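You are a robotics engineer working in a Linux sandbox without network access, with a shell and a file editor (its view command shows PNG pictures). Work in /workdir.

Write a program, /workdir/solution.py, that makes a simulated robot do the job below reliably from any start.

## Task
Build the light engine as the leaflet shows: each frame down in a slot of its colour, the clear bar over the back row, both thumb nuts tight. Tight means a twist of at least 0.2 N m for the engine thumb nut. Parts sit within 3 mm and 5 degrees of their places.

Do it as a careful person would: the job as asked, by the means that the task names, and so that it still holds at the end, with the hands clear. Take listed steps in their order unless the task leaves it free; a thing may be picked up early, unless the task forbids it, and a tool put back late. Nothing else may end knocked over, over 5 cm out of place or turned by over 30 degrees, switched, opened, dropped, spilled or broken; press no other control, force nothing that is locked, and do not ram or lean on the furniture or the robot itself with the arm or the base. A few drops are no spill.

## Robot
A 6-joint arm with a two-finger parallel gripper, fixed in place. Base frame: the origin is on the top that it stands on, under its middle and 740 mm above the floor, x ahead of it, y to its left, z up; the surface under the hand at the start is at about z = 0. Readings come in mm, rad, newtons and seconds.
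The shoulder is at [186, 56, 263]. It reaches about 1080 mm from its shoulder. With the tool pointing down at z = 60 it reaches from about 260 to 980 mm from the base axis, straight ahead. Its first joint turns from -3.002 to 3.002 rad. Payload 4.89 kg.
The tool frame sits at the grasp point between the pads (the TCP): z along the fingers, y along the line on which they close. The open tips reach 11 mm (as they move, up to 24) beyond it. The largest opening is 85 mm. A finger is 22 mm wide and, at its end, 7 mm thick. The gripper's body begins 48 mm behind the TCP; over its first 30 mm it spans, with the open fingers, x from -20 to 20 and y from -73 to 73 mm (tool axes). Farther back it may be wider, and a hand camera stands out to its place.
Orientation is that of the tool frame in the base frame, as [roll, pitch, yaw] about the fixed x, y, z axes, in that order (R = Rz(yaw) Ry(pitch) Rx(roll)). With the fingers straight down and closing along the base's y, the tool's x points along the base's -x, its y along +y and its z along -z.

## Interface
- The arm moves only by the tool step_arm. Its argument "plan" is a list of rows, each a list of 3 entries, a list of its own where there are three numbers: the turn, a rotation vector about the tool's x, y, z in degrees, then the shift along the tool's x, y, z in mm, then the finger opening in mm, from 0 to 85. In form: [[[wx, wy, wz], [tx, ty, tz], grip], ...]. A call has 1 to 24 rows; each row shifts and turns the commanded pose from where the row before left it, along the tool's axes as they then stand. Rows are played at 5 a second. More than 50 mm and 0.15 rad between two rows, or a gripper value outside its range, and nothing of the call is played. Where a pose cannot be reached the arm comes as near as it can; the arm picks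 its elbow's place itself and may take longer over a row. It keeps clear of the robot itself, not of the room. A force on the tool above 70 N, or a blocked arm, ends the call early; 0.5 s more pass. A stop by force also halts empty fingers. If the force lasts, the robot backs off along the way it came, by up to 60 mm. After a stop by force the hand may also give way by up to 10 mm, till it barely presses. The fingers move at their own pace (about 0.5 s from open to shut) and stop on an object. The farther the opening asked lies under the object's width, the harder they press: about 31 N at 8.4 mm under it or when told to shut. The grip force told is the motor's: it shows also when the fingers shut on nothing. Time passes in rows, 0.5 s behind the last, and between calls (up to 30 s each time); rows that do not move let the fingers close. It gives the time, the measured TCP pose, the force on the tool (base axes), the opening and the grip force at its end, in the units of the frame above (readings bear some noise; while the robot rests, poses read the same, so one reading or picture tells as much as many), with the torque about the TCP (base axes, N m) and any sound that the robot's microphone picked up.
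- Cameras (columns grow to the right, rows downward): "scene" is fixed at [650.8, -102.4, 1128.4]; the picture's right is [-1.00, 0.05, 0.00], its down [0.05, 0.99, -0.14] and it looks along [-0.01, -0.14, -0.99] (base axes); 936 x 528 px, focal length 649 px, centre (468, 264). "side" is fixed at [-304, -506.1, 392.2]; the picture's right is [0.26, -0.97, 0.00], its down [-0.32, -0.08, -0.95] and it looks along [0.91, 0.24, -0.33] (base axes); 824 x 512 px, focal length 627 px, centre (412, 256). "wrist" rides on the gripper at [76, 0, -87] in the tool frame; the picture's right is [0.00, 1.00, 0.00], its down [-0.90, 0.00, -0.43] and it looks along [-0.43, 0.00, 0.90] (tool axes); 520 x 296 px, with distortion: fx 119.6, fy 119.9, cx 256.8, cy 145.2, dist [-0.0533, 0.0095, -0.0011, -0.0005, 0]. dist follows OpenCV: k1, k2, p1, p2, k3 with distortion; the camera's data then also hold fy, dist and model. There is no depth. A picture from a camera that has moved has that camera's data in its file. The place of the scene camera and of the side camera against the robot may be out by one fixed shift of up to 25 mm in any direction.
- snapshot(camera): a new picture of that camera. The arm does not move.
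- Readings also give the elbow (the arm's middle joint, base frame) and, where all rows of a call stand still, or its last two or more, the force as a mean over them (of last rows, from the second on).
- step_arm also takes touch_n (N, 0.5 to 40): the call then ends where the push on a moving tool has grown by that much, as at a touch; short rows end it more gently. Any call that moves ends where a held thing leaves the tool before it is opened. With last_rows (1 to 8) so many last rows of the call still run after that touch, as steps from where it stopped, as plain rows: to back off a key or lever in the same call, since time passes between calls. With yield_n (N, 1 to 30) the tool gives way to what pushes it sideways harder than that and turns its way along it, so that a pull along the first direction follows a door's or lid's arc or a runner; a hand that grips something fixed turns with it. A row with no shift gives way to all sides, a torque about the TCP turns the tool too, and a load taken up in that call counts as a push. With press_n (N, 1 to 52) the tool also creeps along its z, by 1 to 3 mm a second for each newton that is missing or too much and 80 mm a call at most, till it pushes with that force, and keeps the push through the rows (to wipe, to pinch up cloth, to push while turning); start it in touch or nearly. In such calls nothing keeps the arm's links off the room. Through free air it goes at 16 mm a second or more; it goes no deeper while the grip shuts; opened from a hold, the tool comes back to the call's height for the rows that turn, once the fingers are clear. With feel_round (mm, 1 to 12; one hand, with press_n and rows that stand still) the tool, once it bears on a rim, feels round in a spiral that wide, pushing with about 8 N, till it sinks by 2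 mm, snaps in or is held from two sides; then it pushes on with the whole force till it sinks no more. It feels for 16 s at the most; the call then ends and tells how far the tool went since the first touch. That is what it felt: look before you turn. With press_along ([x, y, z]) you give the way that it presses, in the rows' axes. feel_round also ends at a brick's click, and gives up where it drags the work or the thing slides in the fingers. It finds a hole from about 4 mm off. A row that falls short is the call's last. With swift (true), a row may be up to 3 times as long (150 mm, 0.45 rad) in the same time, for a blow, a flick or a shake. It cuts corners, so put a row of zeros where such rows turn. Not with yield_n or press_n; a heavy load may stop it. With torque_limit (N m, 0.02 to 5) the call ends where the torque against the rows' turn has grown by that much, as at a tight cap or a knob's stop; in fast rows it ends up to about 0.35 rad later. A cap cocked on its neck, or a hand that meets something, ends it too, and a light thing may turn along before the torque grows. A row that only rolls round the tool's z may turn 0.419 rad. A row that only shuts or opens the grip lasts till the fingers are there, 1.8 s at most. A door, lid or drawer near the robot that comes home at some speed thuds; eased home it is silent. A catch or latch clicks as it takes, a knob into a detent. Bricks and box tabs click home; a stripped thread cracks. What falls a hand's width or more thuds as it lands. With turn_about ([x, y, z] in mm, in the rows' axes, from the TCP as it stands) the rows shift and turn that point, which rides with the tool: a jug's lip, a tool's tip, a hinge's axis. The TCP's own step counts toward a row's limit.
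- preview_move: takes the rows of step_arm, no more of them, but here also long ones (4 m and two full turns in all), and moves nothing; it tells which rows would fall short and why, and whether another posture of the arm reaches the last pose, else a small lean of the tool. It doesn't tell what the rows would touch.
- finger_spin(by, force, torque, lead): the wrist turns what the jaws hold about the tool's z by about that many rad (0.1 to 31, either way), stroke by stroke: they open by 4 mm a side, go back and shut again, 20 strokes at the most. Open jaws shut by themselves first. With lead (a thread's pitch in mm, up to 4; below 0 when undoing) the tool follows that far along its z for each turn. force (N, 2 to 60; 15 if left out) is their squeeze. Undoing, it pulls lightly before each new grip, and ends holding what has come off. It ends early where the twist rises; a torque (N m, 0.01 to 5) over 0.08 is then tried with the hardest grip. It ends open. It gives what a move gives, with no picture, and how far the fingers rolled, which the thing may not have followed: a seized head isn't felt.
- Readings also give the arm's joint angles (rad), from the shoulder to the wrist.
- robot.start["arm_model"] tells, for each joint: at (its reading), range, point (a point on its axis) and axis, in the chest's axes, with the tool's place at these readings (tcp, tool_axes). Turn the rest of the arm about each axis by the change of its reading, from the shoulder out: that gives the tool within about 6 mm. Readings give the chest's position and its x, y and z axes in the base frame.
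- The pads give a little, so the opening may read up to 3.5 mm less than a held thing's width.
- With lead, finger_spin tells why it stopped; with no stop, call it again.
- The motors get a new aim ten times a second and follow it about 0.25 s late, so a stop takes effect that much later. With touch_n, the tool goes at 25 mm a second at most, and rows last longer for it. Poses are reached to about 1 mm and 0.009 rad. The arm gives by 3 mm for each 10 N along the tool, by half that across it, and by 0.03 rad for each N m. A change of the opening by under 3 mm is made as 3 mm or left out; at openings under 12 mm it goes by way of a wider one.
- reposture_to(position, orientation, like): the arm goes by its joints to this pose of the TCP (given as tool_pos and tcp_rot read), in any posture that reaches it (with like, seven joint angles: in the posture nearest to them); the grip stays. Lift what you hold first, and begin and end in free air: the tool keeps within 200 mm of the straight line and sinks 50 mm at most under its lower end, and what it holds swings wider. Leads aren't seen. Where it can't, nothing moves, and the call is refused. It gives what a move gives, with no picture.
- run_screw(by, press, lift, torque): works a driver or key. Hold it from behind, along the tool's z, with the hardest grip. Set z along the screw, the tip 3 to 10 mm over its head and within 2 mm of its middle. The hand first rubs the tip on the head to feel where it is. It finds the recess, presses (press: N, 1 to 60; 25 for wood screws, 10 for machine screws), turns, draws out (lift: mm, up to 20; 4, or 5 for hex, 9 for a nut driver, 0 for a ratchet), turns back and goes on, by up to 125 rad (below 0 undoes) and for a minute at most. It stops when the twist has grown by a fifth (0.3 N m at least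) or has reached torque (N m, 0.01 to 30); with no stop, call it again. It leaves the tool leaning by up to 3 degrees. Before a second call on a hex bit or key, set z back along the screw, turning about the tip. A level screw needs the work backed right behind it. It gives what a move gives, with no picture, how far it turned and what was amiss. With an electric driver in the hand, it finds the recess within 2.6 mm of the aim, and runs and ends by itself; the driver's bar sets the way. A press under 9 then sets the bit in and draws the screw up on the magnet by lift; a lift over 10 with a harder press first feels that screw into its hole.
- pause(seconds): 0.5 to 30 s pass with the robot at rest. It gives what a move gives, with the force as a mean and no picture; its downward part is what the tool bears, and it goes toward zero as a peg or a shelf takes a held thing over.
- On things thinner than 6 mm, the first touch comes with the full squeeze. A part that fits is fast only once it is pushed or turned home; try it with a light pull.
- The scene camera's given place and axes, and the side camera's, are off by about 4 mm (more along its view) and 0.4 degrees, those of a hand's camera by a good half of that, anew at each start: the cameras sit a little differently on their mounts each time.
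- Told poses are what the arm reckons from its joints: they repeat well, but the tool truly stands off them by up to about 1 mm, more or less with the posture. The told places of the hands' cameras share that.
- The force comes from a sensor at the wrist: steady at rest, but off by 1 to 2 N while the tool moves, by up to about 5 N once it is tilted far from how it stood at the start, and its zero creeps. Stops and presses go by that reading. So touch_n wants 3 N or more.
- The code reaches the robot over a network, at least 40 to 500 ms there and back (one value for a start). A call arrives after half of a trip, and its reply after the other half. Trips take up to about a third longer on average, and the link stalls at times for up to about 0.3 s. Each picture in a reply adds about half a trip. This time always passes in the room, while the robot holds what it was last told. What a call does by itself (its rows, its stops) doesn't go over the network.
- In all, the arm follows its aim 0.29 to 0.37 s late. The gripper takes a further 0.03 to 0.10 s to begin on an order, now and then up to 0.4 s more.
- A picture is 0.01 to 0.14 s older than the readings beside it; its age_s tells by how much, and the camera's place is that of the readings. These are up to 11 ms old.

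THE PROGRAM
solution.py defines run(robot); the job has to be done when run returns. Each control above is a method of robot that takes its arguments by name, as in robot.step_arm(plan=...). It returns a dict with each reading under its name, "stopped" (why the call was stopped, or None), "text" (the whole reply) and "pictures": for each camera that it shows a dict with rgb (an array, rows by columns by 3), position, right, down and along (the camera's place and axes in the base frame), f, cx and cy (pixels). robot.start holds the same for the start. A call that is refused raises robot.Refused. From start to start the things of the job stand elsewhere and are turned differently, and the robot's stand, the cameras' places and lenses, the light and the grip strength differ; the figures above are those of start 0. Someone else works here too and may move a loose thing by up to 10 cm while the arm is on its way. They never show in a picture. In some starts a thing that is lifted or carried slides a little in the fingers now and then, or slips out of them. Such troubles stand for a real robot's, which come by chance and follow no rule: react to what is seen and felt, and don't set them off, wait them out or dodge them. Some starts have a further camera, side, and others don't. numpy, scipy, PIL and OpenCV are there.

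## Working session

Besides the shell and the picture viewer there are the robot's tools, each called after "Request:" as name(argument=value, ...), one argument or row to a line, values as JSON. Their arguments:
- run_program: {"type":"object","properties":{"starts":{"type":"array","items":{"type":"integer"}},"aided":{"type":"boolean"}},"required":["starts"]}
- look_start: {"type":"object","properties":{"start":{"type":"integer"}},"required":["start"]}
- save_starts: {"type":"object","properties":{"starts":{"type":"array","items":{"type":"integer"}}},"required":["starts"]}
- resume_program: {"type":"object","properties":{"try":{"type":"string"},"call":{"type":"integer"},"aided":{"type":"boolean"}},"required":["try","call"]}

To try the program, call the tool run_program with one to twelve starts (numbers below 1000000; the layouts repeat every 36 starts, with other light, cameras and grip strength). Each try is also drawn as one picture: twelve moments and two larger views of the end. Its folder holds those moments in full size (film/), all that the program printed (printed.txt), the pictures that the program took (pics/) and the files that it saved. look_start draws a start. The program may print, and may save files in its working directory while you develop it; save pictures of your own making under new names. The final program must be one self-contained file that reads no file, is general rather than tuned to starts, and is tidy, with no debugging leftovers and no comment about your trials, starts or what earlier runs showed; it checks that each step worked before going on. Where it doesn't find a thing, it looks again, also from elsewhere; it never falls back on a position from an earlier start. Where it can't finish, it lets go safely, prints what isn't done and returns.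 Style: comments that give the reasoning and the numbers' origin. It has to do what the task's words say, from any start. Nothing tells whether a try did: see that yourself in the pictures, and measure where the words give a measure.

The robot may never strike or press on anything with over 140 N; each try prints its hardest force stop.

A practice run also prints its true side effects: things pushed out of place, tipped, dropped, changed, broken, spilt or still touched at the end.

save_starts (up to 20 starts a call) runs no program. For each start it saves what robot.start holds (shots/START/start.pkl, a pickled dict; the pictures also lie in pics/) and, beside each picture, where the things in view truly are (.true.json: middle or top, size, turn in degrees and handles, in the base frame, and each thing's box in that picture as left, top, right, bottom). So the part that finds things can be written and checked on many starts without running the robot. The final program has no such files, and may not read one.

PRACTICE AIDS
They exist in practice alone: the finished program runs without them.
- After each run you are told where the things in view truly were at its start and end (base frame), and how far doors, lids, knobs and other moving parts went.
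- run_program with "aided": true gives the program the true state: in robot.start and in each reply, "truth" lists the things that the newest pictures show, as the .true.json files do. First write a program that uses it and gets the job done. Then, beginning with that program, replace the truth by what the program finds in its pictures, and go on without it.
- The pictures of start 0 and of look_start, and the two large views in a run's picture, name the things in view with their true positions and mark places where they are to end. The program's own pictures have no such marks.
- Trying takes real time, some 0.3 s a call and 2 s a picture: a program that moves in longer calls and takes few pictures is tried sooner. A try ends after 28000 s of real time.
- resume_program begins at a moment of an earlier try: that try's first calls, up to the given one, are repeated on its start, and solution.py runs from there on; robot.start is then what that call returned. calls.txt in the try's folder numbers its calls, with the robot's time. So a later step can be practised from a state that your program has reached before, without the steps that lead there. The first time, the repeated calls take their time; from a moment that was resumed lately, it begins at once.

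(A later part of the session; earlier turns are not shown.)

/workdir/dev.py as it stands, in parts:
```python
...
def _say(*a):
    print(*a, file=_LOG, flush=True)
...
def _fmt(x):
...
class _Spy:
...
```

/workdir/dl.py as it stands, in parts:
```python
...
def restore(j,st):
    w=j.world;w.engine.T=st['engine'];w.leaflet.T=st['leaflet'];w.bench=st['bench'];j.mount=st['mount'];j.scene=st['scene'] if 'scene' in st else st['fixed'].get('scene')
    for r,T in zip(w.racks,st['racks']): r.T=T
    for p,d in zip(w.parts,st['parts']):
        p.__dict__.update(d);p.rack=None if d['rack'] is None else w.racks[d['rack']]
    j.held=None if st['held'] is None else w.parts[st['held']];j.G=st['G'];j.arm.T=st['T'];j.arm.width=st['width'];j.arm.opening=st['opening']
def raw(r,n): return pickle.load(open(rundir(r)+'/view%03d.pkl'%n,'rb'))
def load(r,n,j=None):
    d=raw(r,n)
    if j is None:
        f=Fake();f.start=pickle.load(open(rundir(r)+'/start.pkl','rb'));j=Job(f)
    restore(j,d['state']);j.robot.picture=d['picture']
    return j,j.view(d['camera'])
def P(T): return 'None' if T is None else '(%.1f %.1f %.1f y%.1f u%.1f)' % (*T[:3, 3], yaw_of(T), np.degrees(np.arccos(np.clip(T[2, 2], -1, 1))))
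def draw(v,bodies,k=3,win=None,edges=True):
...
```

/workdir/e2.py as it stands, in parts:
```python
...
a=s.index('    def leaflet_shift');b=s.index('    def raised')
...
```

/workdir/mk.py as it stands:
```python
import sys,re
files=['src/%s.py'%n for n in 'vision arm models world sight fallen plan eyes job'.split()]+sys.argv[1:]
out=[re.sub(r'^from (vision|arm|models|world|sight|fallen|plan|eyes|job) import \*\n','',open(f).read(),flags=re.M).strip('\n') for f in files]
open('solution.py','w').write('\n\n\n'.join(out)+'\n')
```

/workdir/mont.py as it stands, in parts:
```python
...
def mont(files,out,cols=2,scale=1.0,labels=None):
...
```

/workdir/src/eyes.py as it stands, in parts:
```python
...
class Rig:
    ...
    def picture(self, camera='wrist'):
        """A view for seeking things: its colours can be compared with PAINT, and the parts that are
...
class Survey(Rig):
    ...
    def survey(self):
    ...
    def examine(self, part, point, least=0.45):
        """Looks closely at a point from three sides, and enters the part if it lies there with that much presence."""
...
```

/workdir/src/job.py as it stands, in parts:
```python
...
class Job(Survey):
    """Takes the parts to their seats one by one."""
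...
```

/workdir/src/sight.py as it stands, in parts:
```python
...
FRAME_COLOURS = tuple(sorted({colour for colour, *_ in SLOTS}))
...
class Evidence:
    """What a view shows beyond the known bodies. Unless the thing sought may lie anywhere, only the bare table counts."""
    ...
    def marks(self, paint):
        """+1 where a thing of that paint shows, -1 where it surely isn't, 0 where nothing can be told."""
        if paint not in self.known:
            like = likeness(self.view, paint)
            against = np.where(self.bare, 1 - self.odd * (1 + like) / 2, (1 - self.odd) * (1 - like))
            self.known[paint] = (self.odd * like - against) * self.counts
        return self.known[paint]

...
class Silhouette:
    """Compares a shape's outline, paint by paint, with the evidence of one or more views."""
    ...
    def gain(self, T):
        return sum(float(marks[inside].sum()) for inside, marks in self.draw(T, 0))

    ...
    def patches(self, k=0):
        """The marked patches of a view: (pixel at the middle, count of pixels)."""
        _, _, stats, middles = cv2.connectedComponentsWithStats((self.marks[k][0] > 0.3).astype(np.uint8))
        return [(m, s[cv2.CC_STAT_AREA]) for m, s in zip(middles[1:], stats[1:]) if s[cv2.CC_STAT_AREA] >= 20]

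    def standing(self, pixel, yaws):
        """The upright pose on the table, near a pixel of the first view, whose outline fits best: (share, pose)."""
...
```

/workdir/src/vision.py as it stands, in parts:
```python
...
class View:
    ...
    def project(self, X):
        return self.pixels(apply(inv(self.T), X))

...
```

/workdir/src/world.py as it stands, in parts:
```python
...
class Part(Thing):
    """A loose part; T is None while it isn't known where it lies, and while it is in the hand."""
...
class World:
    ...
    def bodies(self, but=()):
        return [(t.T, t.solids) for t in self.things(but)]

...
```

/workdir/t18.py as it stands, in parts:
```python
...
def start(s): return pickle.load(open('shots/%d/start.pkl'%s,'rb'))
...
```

View /workdir/v/a.png

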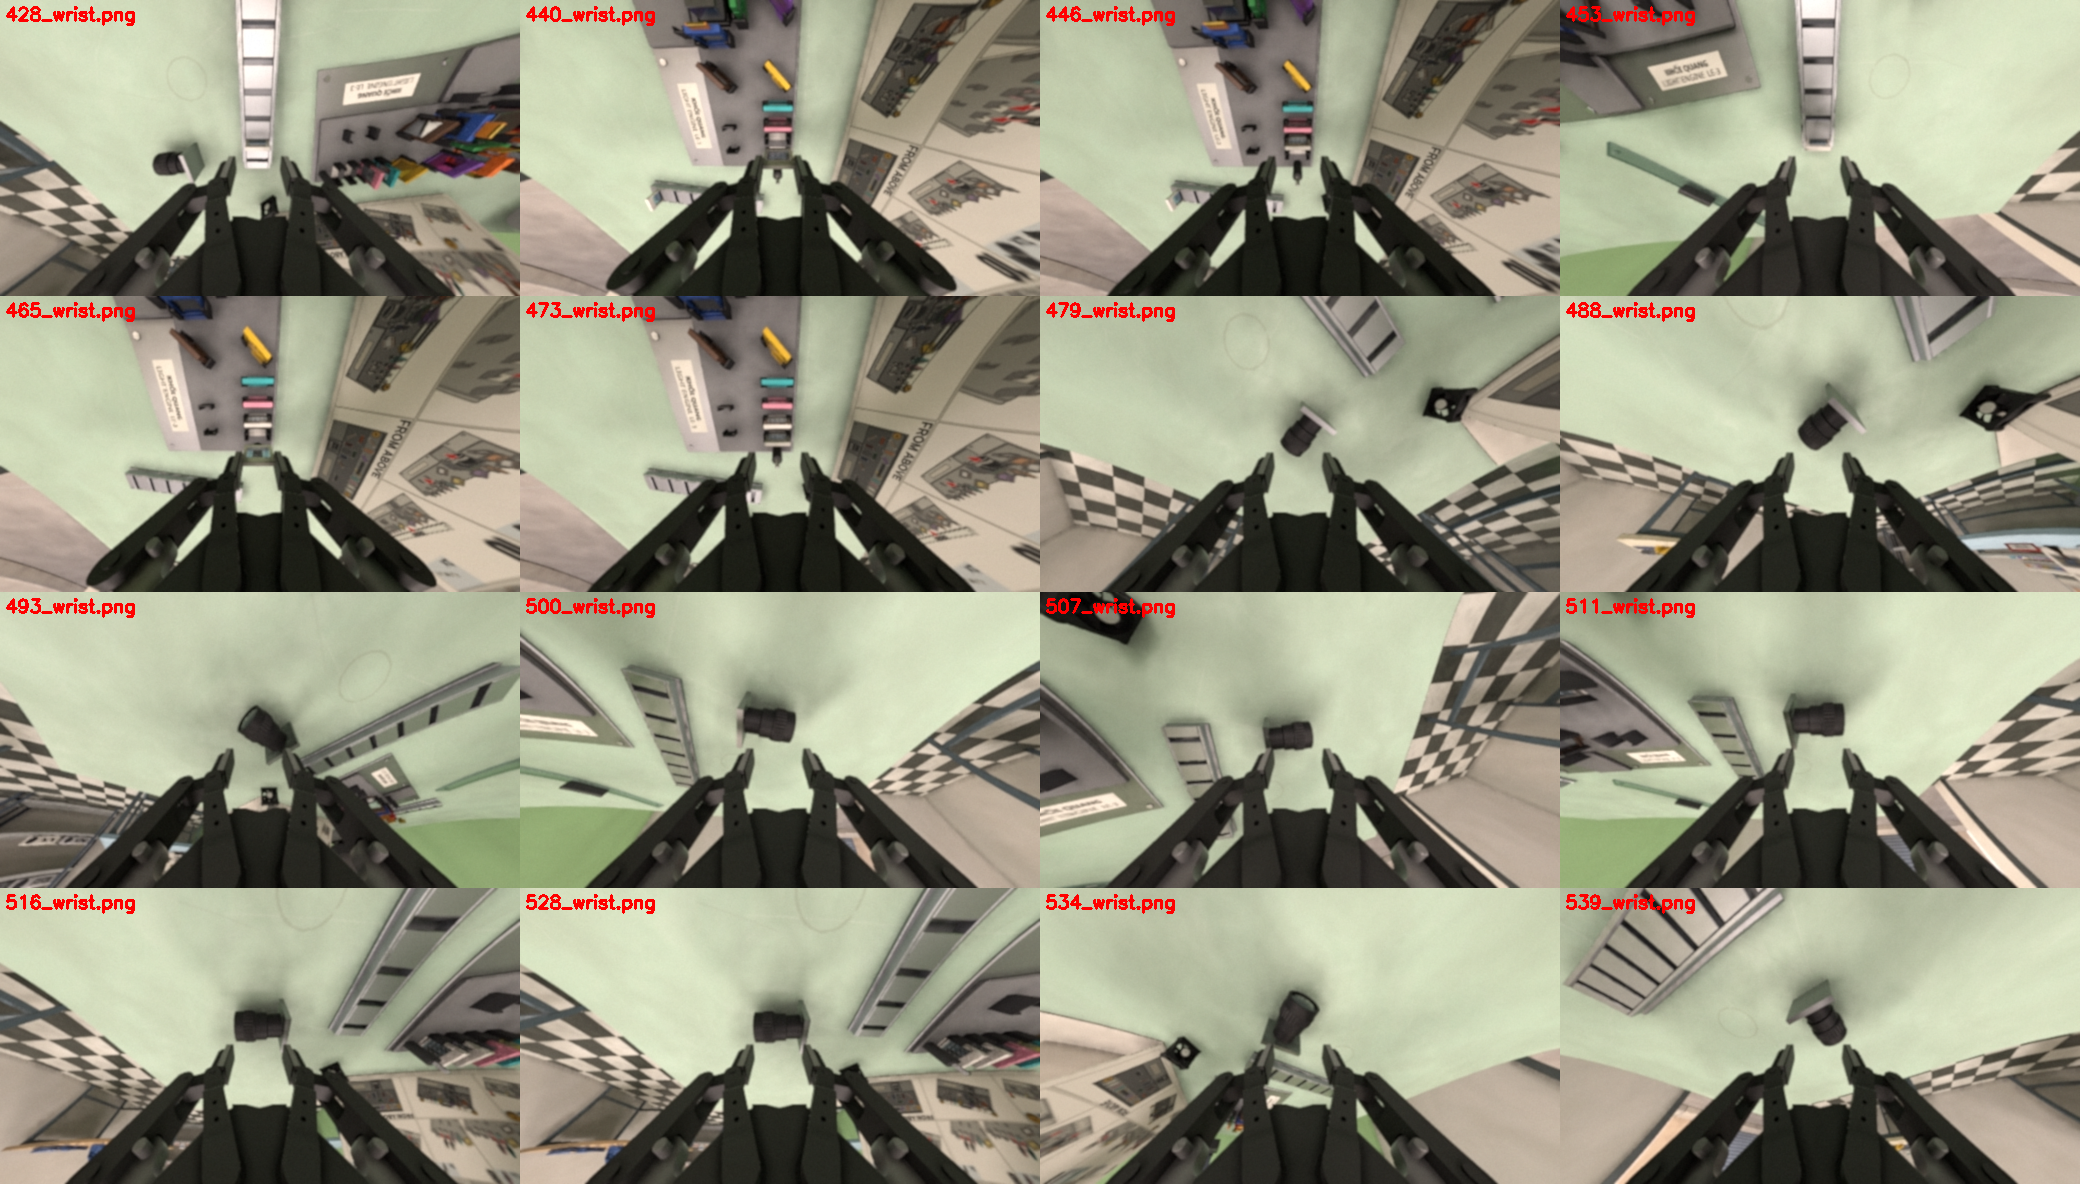

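```bash
cd /workdir && cat > ts.py <<'E'
def run(robot):
    pickle.dump({k: v for k, v in robot.start.items() if k not in ('pictures', 'truth')}, open('start.pkl', 'wb'))
    j=Job(_Spy(robot));j.survey();_say('PARTS',*[_fmt(p) for p in j.world.parts if p.name not in FRAME_COLOURS])
    fan,lens=j.world.parts[15:17]
    j.examine(Part(fan.kind,fan.seat),np.array([868.,-264,20]))
    j.examine(Part(fan.kind,fan.seat),np.array([770.,-150,20]))
E
python3 mk.py dev.py ts.py
```

```text
(no output)
```

Request:
run_program(
  starts=[68],
)

```text
start 68: the program ran to its end; ended at 157 s after 87 calls; force stops 0; side effects: none; picture: runs/041_start68/film.png
truly, at the start (base frame, mm): relay lens middle [200.0, -385.0, 26.0], turned -5.0 degrees; red picture panel middle [203.0, -349.0, 31.0], turned -5.0 degrees; fold mirror middle [206.0, -313.0, 26.0], turned -5.0 degrees; purple dichroic mirror middle [208.0, -277.0, 26.0], turned -5.0 degrees; fold mirror middle [211.0, -242.0, 26.0], turned -5.0 degrees; relay lens middle [214.0, -206.0, 26.0], turned -5.0 degrees; green picture panel middle [217.0, -170.0, 31.0], turned -5.0 degrees; lens array middle [700.0, -460.0, 26.0], turned -9.0 degrees; fold mirror middle [706.0, -424.0, 26.0], turned -9.0 degrees; blue picture panel middle [711.0, -389.0, 31.0], turned -9.0 degrees; polarising plate middle [717.0, -353.0, 26.0], turned -9.0 degrees; yellow dichroic mirror middle [722.0, -318.0, 26.0], turned -9.0 degrees; lens array middle [728.0, -282.0, 26.0], turned -9.0 degrees; condenser lens middle [733.0, -246.0, 26.0], turned -9.0 degrees; combining prism middle [187.0, -463.0, 17.0], turned -148.0 degrees; flanged zoom lens middle [868.0, -264.0, 24.0], turned 86.0 degrees
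truly, at the end (base frame, mm): relay lens middle [200.0, -385.0, 26.0], turned -5.0 degrees; red picture panel middle [203.0, -349.0, 31.0], turned -5.0 degrees; fold mirror middle [206.0, -313.0, 26.0], turned -5.0 degrees; purple dichroic mirror middle [208.0, -277.0, 26.0], turned -5.0 degrees; fold mirror middle [211.0, -242.0, 26.0], turned -5.0 degrees; relay lens middle [214.0, -206.0, 26.0], turned -5.0 degrees; green picture panel middle [217.0, -170.0, 31.0], turned -5.0 degrees; lens array middle [700.0, -460.0, 26.0], turned -9.0 degrees; fold mirror middle [706.0, -424.0, 26.0], turned -9.0 degrees; blue picture panel middle [711.0, -389.0, 31.0], turned -9.0 degrees; polarising plate middle [717.0, -353.0, 26.0], turned -9.0 degrees; yellow dichroic mirror middle [722.0, -318.0, 26.0], turned -9.0 degrees; lens array middle [728.0, -282.0, 26.0], turned -9.0 degrees; condenser lens middle [733.0, -246.0, 26.0], turned -9.0 degrees; combining prism middle [187.0, -463.0, 17.0], turned -148.0 degrees; flanged zoom lens middle [868.0, -264.0, 24.0], turned 86.0 degrees
```

```bash
cd /workdir; grep -v -E '#[0-9]+ step|colour' runs/041_start68/log.txt | cut -c1-400
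```

```text
> survey 
  > find_engine_in_scene 
    #1 VIEW 1 scene
  < find_engine_in_scene View [1.3s]
  > calibrate 
    #4 VIEW 2 wrist
    #7 VIEW 3 wrist
    #10 VIEW 4 wrist
    #13 VIEW 5 wrist
  < calibrate [View View View View] [5.8s]
  = spot {<prism None>:(187.4 -462.9 0.0 y123.0 u0.0) <nut None>:(294.7 -145.2 0.0 y-4.0 u0.0) <rack None>:(718.1 -354.0 0.0 y171.0 u0.0) <rack None>:(209.8 -276.8 0.0 y-5.0 u0.0) <nut None>:(29.0 -268.5 0.0 y4.0 u0.0) <bar None>:(412.2 -548.2 0.0 y132.0 u0.0) <fan None>:(884.7 -263.9 0.0 y123.0 u0.0)}
  > leaflet_aside 
    #14 VIEW 6 scene
    > slide_leaflet [47. 17. -0.]
      > settle_leaflet 
        #20 VIEW 7 scene
      < settle_leaflet None [0.3s]
= leaflet (457.4 -90.2 -0.0 y-0.9 u0.0)
      > settle_leaflet 
        #27 VIEW 8 scene
      < settle_leaflet None [0.3s]
= leaflet (502.8 -69.7 -0.0 y-0.9 u0.0)
    < slide_leaflet None [1.1s]
  < leaflet_aside None [1.4s]
  #30 VIEW 9 wrist
  #31 VIEW 10 scene
  #34 VIEW 11 wrist
  #35 VIEW 12 scene
  #38 VIEW 13 wrist
  #39 VIEW 14 scene
  #42 VIEW 15 wrist
  #43 VIEW 16 scene
  #46 VIEW 17 wrist
  #47 VIEW 18 scene
  #51 VIEW 19 wrist
  #52 VIEW 20 scene
  = spot {<lens None>:(868.2 -262.3 0.0 y87.0 u0.0)}
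  > read_racks 
    > rack_views <rack (718.1 -354.0 0.0 y171.0 u0.0)>
      #55 VIEW 21 wrist
      #58 VIEW 22 wrist
    < rack_views [View View] [0.5s]
    > fit_rack <rack (718.1 -354.0 0.0 y171.0 u0.0)> [Solid Solid Solid Solid Solid Solid Solid Solid Solid Solid Solid Solid Solid Solid Solid Solid] [View View]
    < fit_rack [(717.1 -352.3 -0.0 y171.4 u0.0) [Match Match]] [1.3s]
    > rack_views <rack (209.8 -276.8 0.0 y-5.0 u0.0)>
      #61 VIEW 23 wrist
      #64 VIEW 24 wrist
    < rack_views [View View] [0.6s]
    > fit_rack <rack (209.8 -276.8 0.0 y-5.0 u0.0)> [Solid Solid Solid Solid Solid Solid Solid Solid Solid Solid Solid Solid Solid Solid Solid Solid] [View View]
    < fit_rack [(208.1 -276.7 -0.0 y-4.5 u0.0) [Match Match]] [1.4s]
  < read_racks None [3.7s]
< survey None [20.5s]
PARTS <prism (187.4 -462.9 0.0 y123.0 u0.0)> <fan (884.7 -263.9 0.0 y123.0 u0.0)> <lens (868.2 -262.3 0.0 y87.0 u0.0)> <bar (412.2 -548.2 0.0 y132.0 u0.0)> <nut (294.7 -145.2 0.0 y-4.0 u0.0)> <nut (29.0 -268.5 0.0 y4.0 u0.0)>
> examine <fan None> [ 868. -264.   20.]
  #67 VIEW 25 wrist
  #70 VIEW 26 wrist
  #74 VIEW 27 wrist
  = presence (858.8 -284.4 -0.0 y-179.6 u0.0) 0.00
< examine False [6.5s]
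> examine <fan None> [ 770. -150.   20.]
  #77 VIEW 28 wrist
  #81 VIEW 29 wrist
  #84 VIEW 30 wrist
  = presence (735.2 -117.8 2.7 y119.9 u15.3) 0.46
  > read_label <fan (735.2 -117.8 2.7 y119.9 u15.3)> [View View View]
    = label -1.00
    = label 0
    = label 1.00
    #87 VIEW 31 wrist
    = label 1.00
  < read_label True [0.2s]
< examine True [6.8s]
```

```bash
cd /workdir && export OMP_NUM_THREADS=1 OPENBLAS_NUM_THREADS=1; cat > u19.py <<'E'
from dl import *
j,v=load('41.68',7);j0,v1=load('41.68',1);w=j.world
ims=[]
for n in (1,6,7):
    d=raw('41.68',n);st=raw('41.68',6)['state'];d['state'].update({k:st[k] for k in ('mount','scene','engine','leaflet','bench')})
    restore(j,d['state']);j.robot.picture=d['picture'];v=j.picture('scene')
    uv=v.project(np.array([800.,-200,20])).astype(int);win=(uv[0]-90,max(uv[1]-70,0),uv[0]+90,max(uv[1]-70,0)+140)
    for p in w.parts[14:]: p.T=None
    e=Evidence(v,w.bodies());x0,y0,x1,y1=win
    ims.append(draw(v,w.bodies(),4,win))
    for paint in ('black','flange'):
        m=e.marks(paint)[y0:y1,x0:x1];ims.append(cv2.resize(np.dstack([(m*127+128).astype(np.uint8)]*3),None,fx=4,fy=4,interpolation=0))
    for p in w.parts[14:17]:
        s=Silhouette(p.solids,[e])
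        for px,c in s.patches():
            if x0<px[0]<x1 and y0<px[1]<y1:
                sh,T=s.standing(px,range(0,360,15));print(n,p.name,px,c,'%.2f'%sh,'gain %.0f'%s.gain(T),P(T))
mont(ims,'v/a.png',3,1)
E
python3 u19.py
```

```text
1 white [497.18  89.76] 762 0.47 gain 190 (853.3 -256.6 0.0 y152.0 u0.0)
1 white [405.46 110.87] 136 0.66 gain 79 (729.1 -118.6 0.0 y30.0 u0.0)
1 white [505.04 168.38] 2914 0.49 gain 205 (710.8 -363.4 0.0 y150.0 u0.0)
1 fan [501.77  81.26] 392 0.81 gain 296 (885.7 -263.9 0.0 y-45.0 u0.0)
1 fan [492.02 100.83] 127 0.40 gain 84 (848.9 -263.4 0.0 y94.0 u0.0)
1 fan [405.66 112.2 ] 153 0.80 gain 124 (726.0 -121.6 0.0 y39.0 u0.0)
1 fan [459.94 134.51] 67 0.36 gain -16 (730.2 -248.0 0.0 y-168.0 u0.0)
1 fan [473.95 144.58] 38 0.21 gain -46 (724.7 -284.0 0.0 y-154.0 u0.0)
1 fan [487.92 154.44] 36 0.22 gain -49 (719.3 -318.7 0.0 y13.0 u0.0)
1 fan [502.73 163.96] 52 0.28 gain -30 (712.8 -355.8 0.0 y15.0 u0.0)
1 lens [498.18  89.04] 835 0.78 gain 491 (869.0 -264.3 0.0 y90.0 u0.0)
1 lens [405.73 112.39] 177 0.23 gain -109 (709.1 -101.1 0.0 y40.0 u0.0)
1 lens [503.29 166.42] 3243 0.32 gain 102 (715.0 -344.5 0.0 y151.0 u0.0)
6 white [497.18  89.81] 751 0.47 gain 189 (853.3 -256.6 0.0 y152.0 u0.0)
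6 white [405.39 110.66] 140 0.66 gain 81 (729.1 -118.6 0.0 y28.0 u0.0)
6 fan [501.77  81.23] 391 0.81 gain 295 (885.7 -263.9 0.0 y-45.0 u0.0)
6 fan [491.9  100.83] 126 0.40 gain 83 (848.9 -263.4 0.0 y94.0 u0.0)
6 fan [405.69 112.25] 154 0.81 gain 125 (726.0 -121.6 0.0 y39.0 u0.0)
6 lens [498.2   88.96] 827 0.78 gain 491 (869.0 -264.3 0.0 y90.0 u0.0)
6 lens [405.72 112.44] 180 0.17 gain -418 (729.1 -136.1 0.0 y-143.0 u0.0)
7 white [497.18  89.87] 756 0.47 gain 191 (853.3 -256.6 0.0 y153.0 u0.0)
7 white [405.39 110.72] 141 0.67 gain 82 (729.1 -118.6 0.0 y30.0 u0.0)
7 fan [501.77  81.23] 391 0.81 gain 296 (885.7 -263.9 0.0 y-45.0 u0.0)
7 fan [491.93 100.69] 130 0.41 gain 89 (848.9 -263.4 0.0 y94.0 u0.0)
7 fan [405.69 112.25] 154 0.81 gain 124 (726.0 -121.6 0.0 y39.0 u0.0)
7 lens [498.23  88.99] 831 0.77 gain 488 (869.0 -264.3 0.0 y90.0 u0.0)
7 lens [405.72 112.44] 180 0.17 gain -419 (729.1 -136.1 0.0 y-143.0 u0.0)
7 lens [494.05 141.65] 20 0.05 gain 3 (712.2 -325.8 0.0 y-179.0 u0.0)
```

View /workdir/v/a.png

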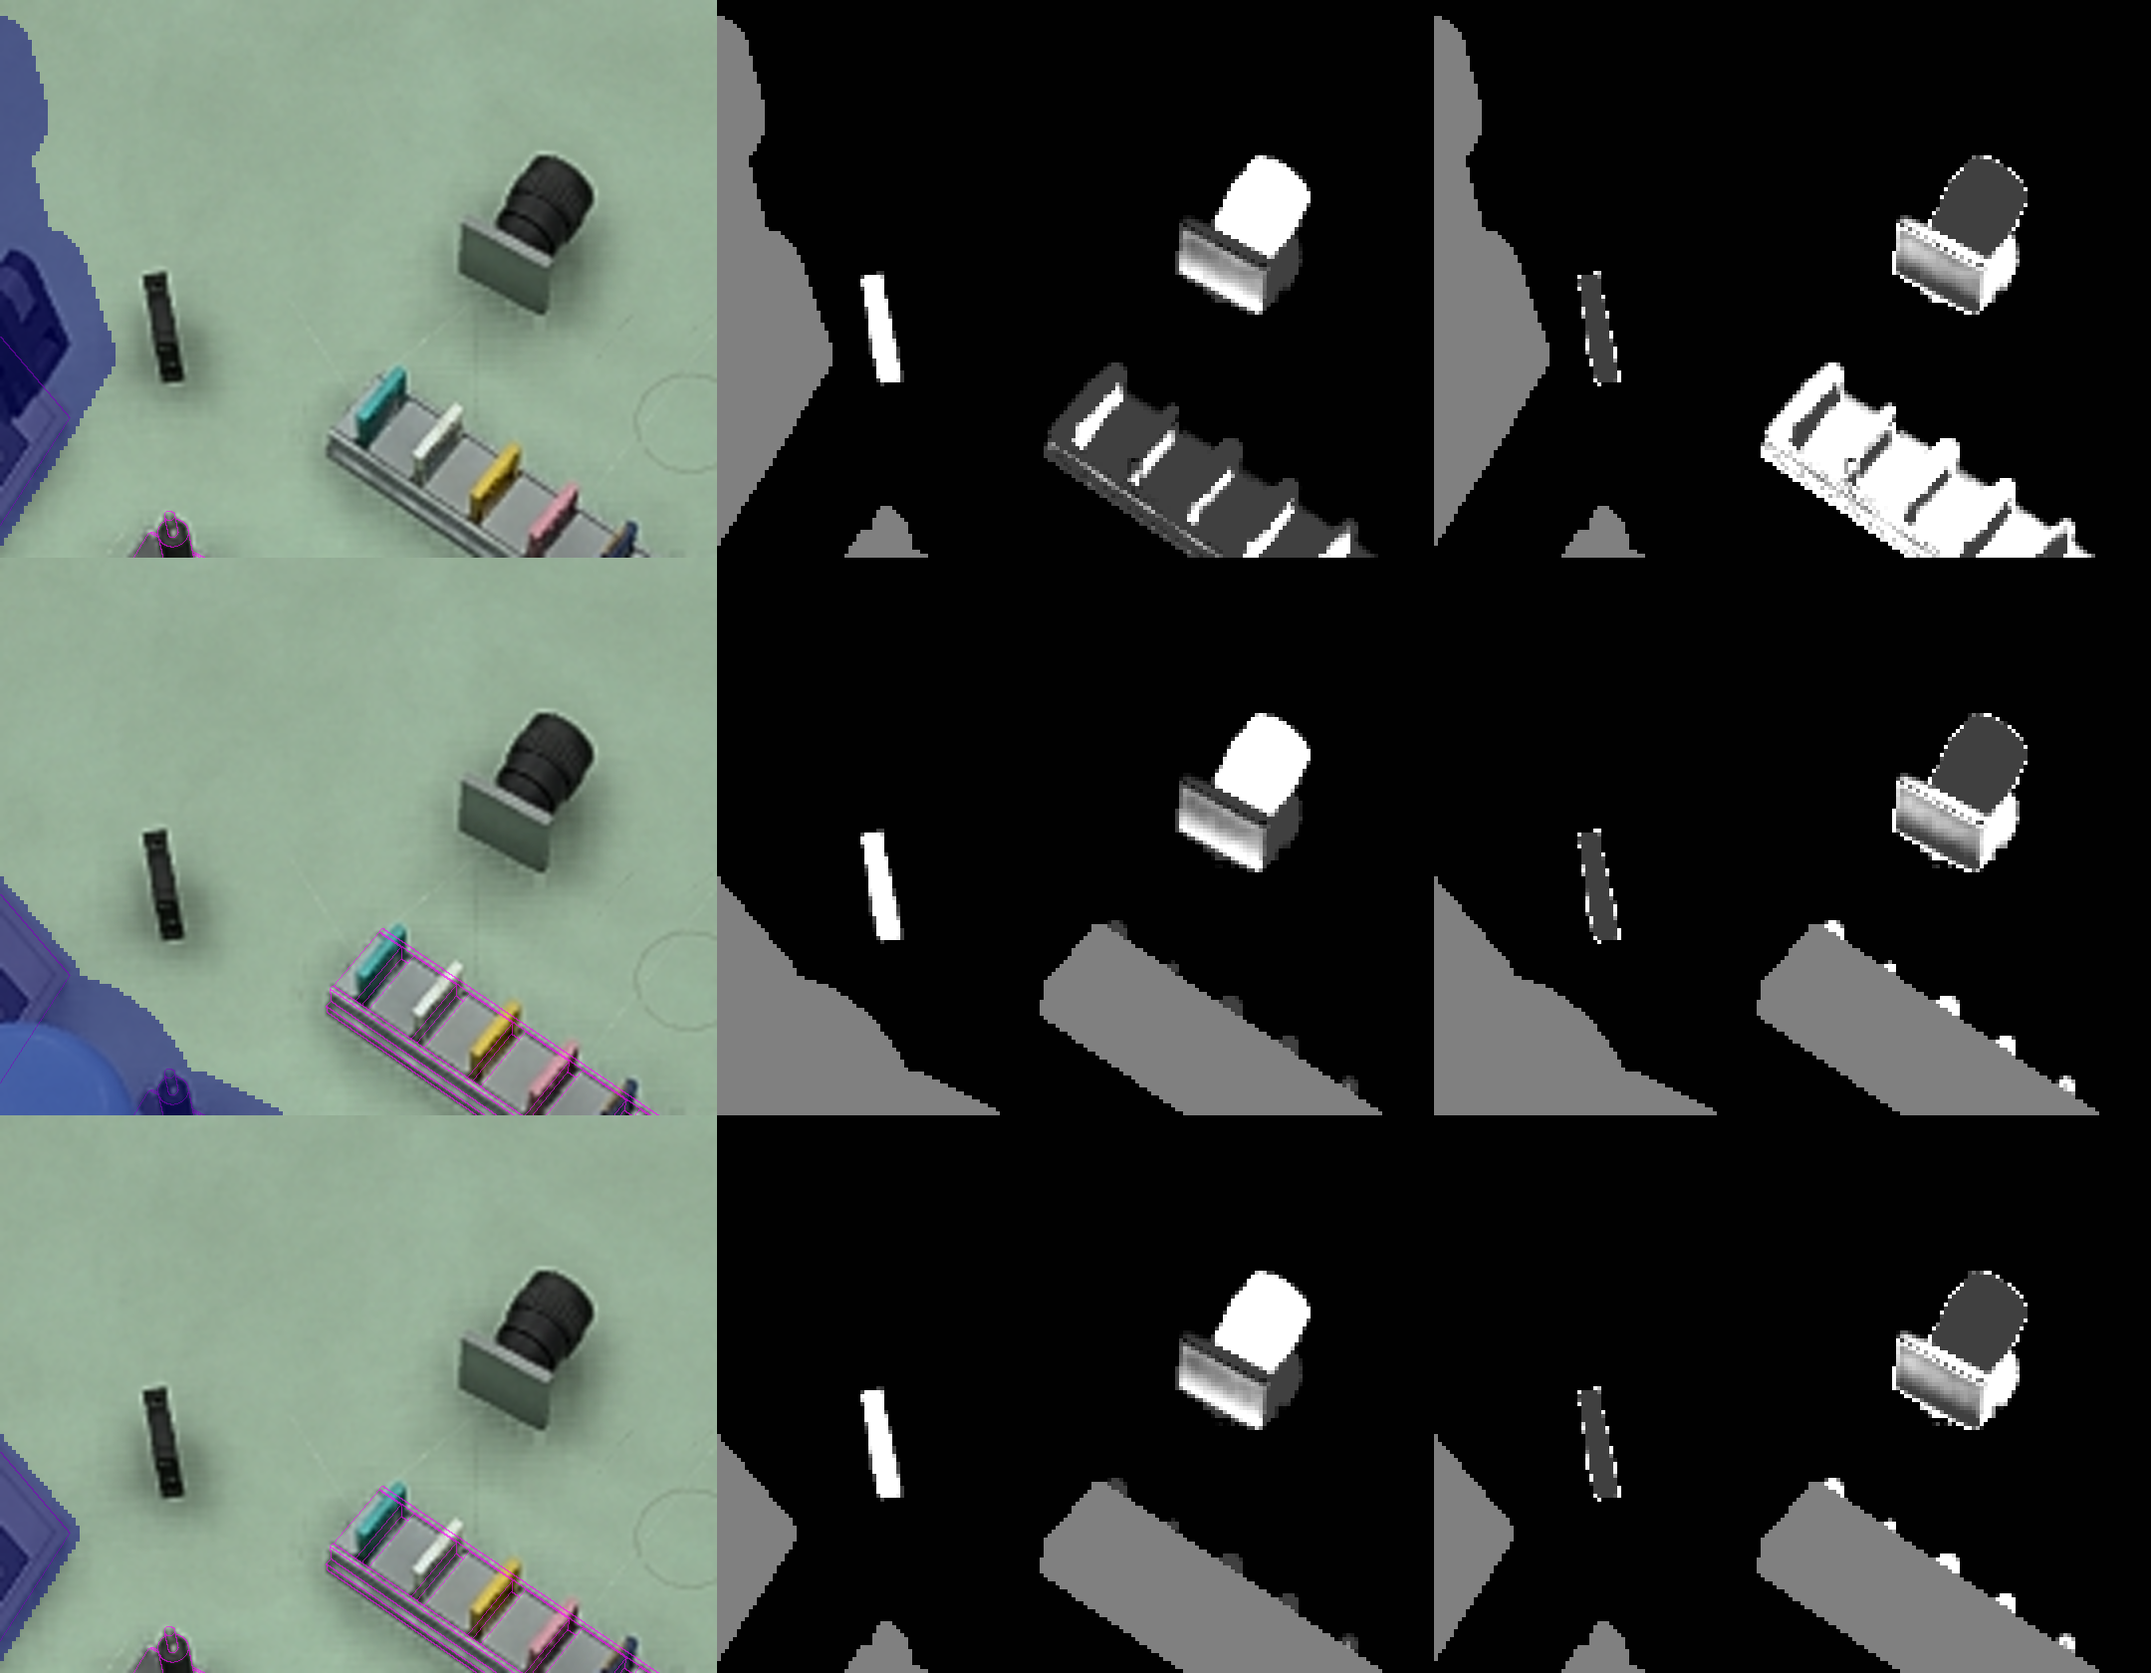

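```bash
cd /workdir && wc -l src/*.py && grep -n "^def \|^class \|^    def " src/sight.py src/eyes.py src/job.py
```

```text
   156 src/arm.py
   349 src/eyes.py
   127 src/fallen.py
   356 src/job.py
   242 src/models.py
   330 src/plan.py
   309 src/sight.py
   300 src/vision.py
   130 src/world.py
  2299 total
src/sight.py:17:def whole(view):
src/sight.py:21:def ground(view, z=0.0):
src/sight.py:28:def off_colour(image, colour, dim, bright):
src/sight.py:34:def balance(view, world):
src/sight.py:48:def strange(view, bodies):
src/sight.py:65:def likeness(view, paint):
src/sight.py:77:def telling(solids):
src/sight.py:84:class Evidence:
src/sight.py:87:    def __init__(self, view, bodies, anywhere=False):
src/sight.py:93:    def marks(self, paint):
src/sight.py:101:    def strike(self, T, solids):
src/sight.py:107:class Silhouette:
src/sight.py:110:    def __init__(self, solids, evidence):
src/sight.py:120:    def draw(self, T, margin):
src/sight.py:132:    def gain(self, T):
src/sight.py:135:    def share(self, T):
src/sight.py:144:    def climb(self, T, steps, rounds=3):
src/sight.py:158:    def patches(self, k=0):
src/sight.py:163:    def standing(self, pixel, yaws):
src/sight.py:172:def fit(views, others, solids, T, spread, pivot=None, softs=(1.5, 1, 0.5, 0, 0), margin=8):
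src/sight.py:190:def misfit(views, others, solids, poses, margin=4):
src/sight.py:203:def presence(views, others, solids, T):
src/sight.py:210:def sample(view, X, image):
src/sight.py:215:def find_engine(view, around, reach, turns):
src/sight.py:233:def ray_point(view, pixel, z):
src/sight.py:239:def spot(view, world, wanted, but=()):
src/sight.py:267:def find_leaflet(view, world):
src/sight.py:276:def top_colour(matches, paint):
src/sight.py:282:def colour_miss(colour, name):
src/sight.py:287:def label_side(view, T):
src/sight.py:298:def rod(a, b, radius):
src/sight.py:306:def leave_out(view, bodies, grow):
src/eyes.py:9:class Failure(Exception):
src/eyes.py:13:class Rig:
src/eyes.py:16:    def __init__(self, robot):
src/eyes.py:25:    def view(self, camera='wrist'):
src/eyes.py:35:    def picture(self, camera='wrist'):
src/eyes.py:44:    def body(self):
src/eyes.py:50:    def travel(self, goal):
src/eyes.py:60:    def yaws_from(self, yaw, count):
src/eyes.py:64:    def sides(self, yaw, count):
src/eyes.py:68:    def go_over(self, point, height, yaws, aside=0.0, tilt=0.0):
src/eyes.py:78:    def look(self, *where):
src/eyes.py:83:class Survey(Rig):
src/eyes.py:86:    def find_engine_in_scene(self):
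src/eyes.py:98:    def align(self, view):
src/eyes.py:109:    def calibrate(self):
src/eyes.py:136:    def sweep(self, near):
src/eyes.py:144:    def unplaced(self):
src/eyes.py:149:    def note(self, view):
src/eyes.py:154:    def refresh(self, view, point):
src/eyes.py:172:    def rack_views(self, rack):
src/eyes.py:178:    def fit_rack(self, rack, solids, views):
src/eyes.py:186:    def read_racks(self):
src/eyes.py:202:    def survey(self):
src/eyes.py:223:    def settle_leaflet(self):
src/eyes.py:230:    def slide_leaflet(self, shift):
src/eyes.py:252:    def leaflet_aside(self):
src/eyes.py:261:    def leaflet_back(self):
src/eyes.py:269:    def settle_rack(self, rack, views):
src/eyes.py:275:    def find_rack(self, rack):
src/eyes.py:286:    def read_label(self, fan, views):
src/eyes.py:296:    def examine(self, part, point, least=0.45):
src/eyes.py:319:    def relocate(self, part, point):
src/eyes.py:324:    def search(self, part):
src/job.py:7:class Job(Survey):
src/job.py:10:    def __init__(self, robot):
src/job.py:14:    def ways_on(self, part, seat):
src/job.py:30:    def choose(self, part, seat):
src/job.py:50:    def inspect(self, part, move):
src/job.py:74:    def retreat(self, way=(0, 0, LIFT)):
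src/job.py:77:    def pick(self, part, move):
src/job.py:104:    def aim(self, move, trust, on_engine):
src/job.py:122:    def descend(self, goal, height):
src/job.py:127:    def sink(self, goal):
src/job.py:138:    def enter(self, goal, entry):
src/job.py:158:    def insert(self, move):
src/job.py:177:    def set_down(self, move):
src/job.py:186:    def release(self, opening):
src/job.py:194:    def unload(self):
src/job.py:203:    def after_slip(self):
src/job.py:213:    def drag(self, part):
src/job.py:229:    def stands_fitted(self, part, views):
src/job.py:243:    def advance(self, part, seat):
src/job.py:267:    def install(self, part):
src/job.py:282:    def tighten(self, nut):
src/job.py:300:    def fasten(self, nut):
src/job.py:309:    def doubtful(self, parts):
src/job.py:316:    def recheck(self, parts):
src/job.py:322:    def build(self):
src/job.py:335:    def withdraw(self):
src/job.py:343:    def undone(self):
src/job.py:348:def run(robot):
```

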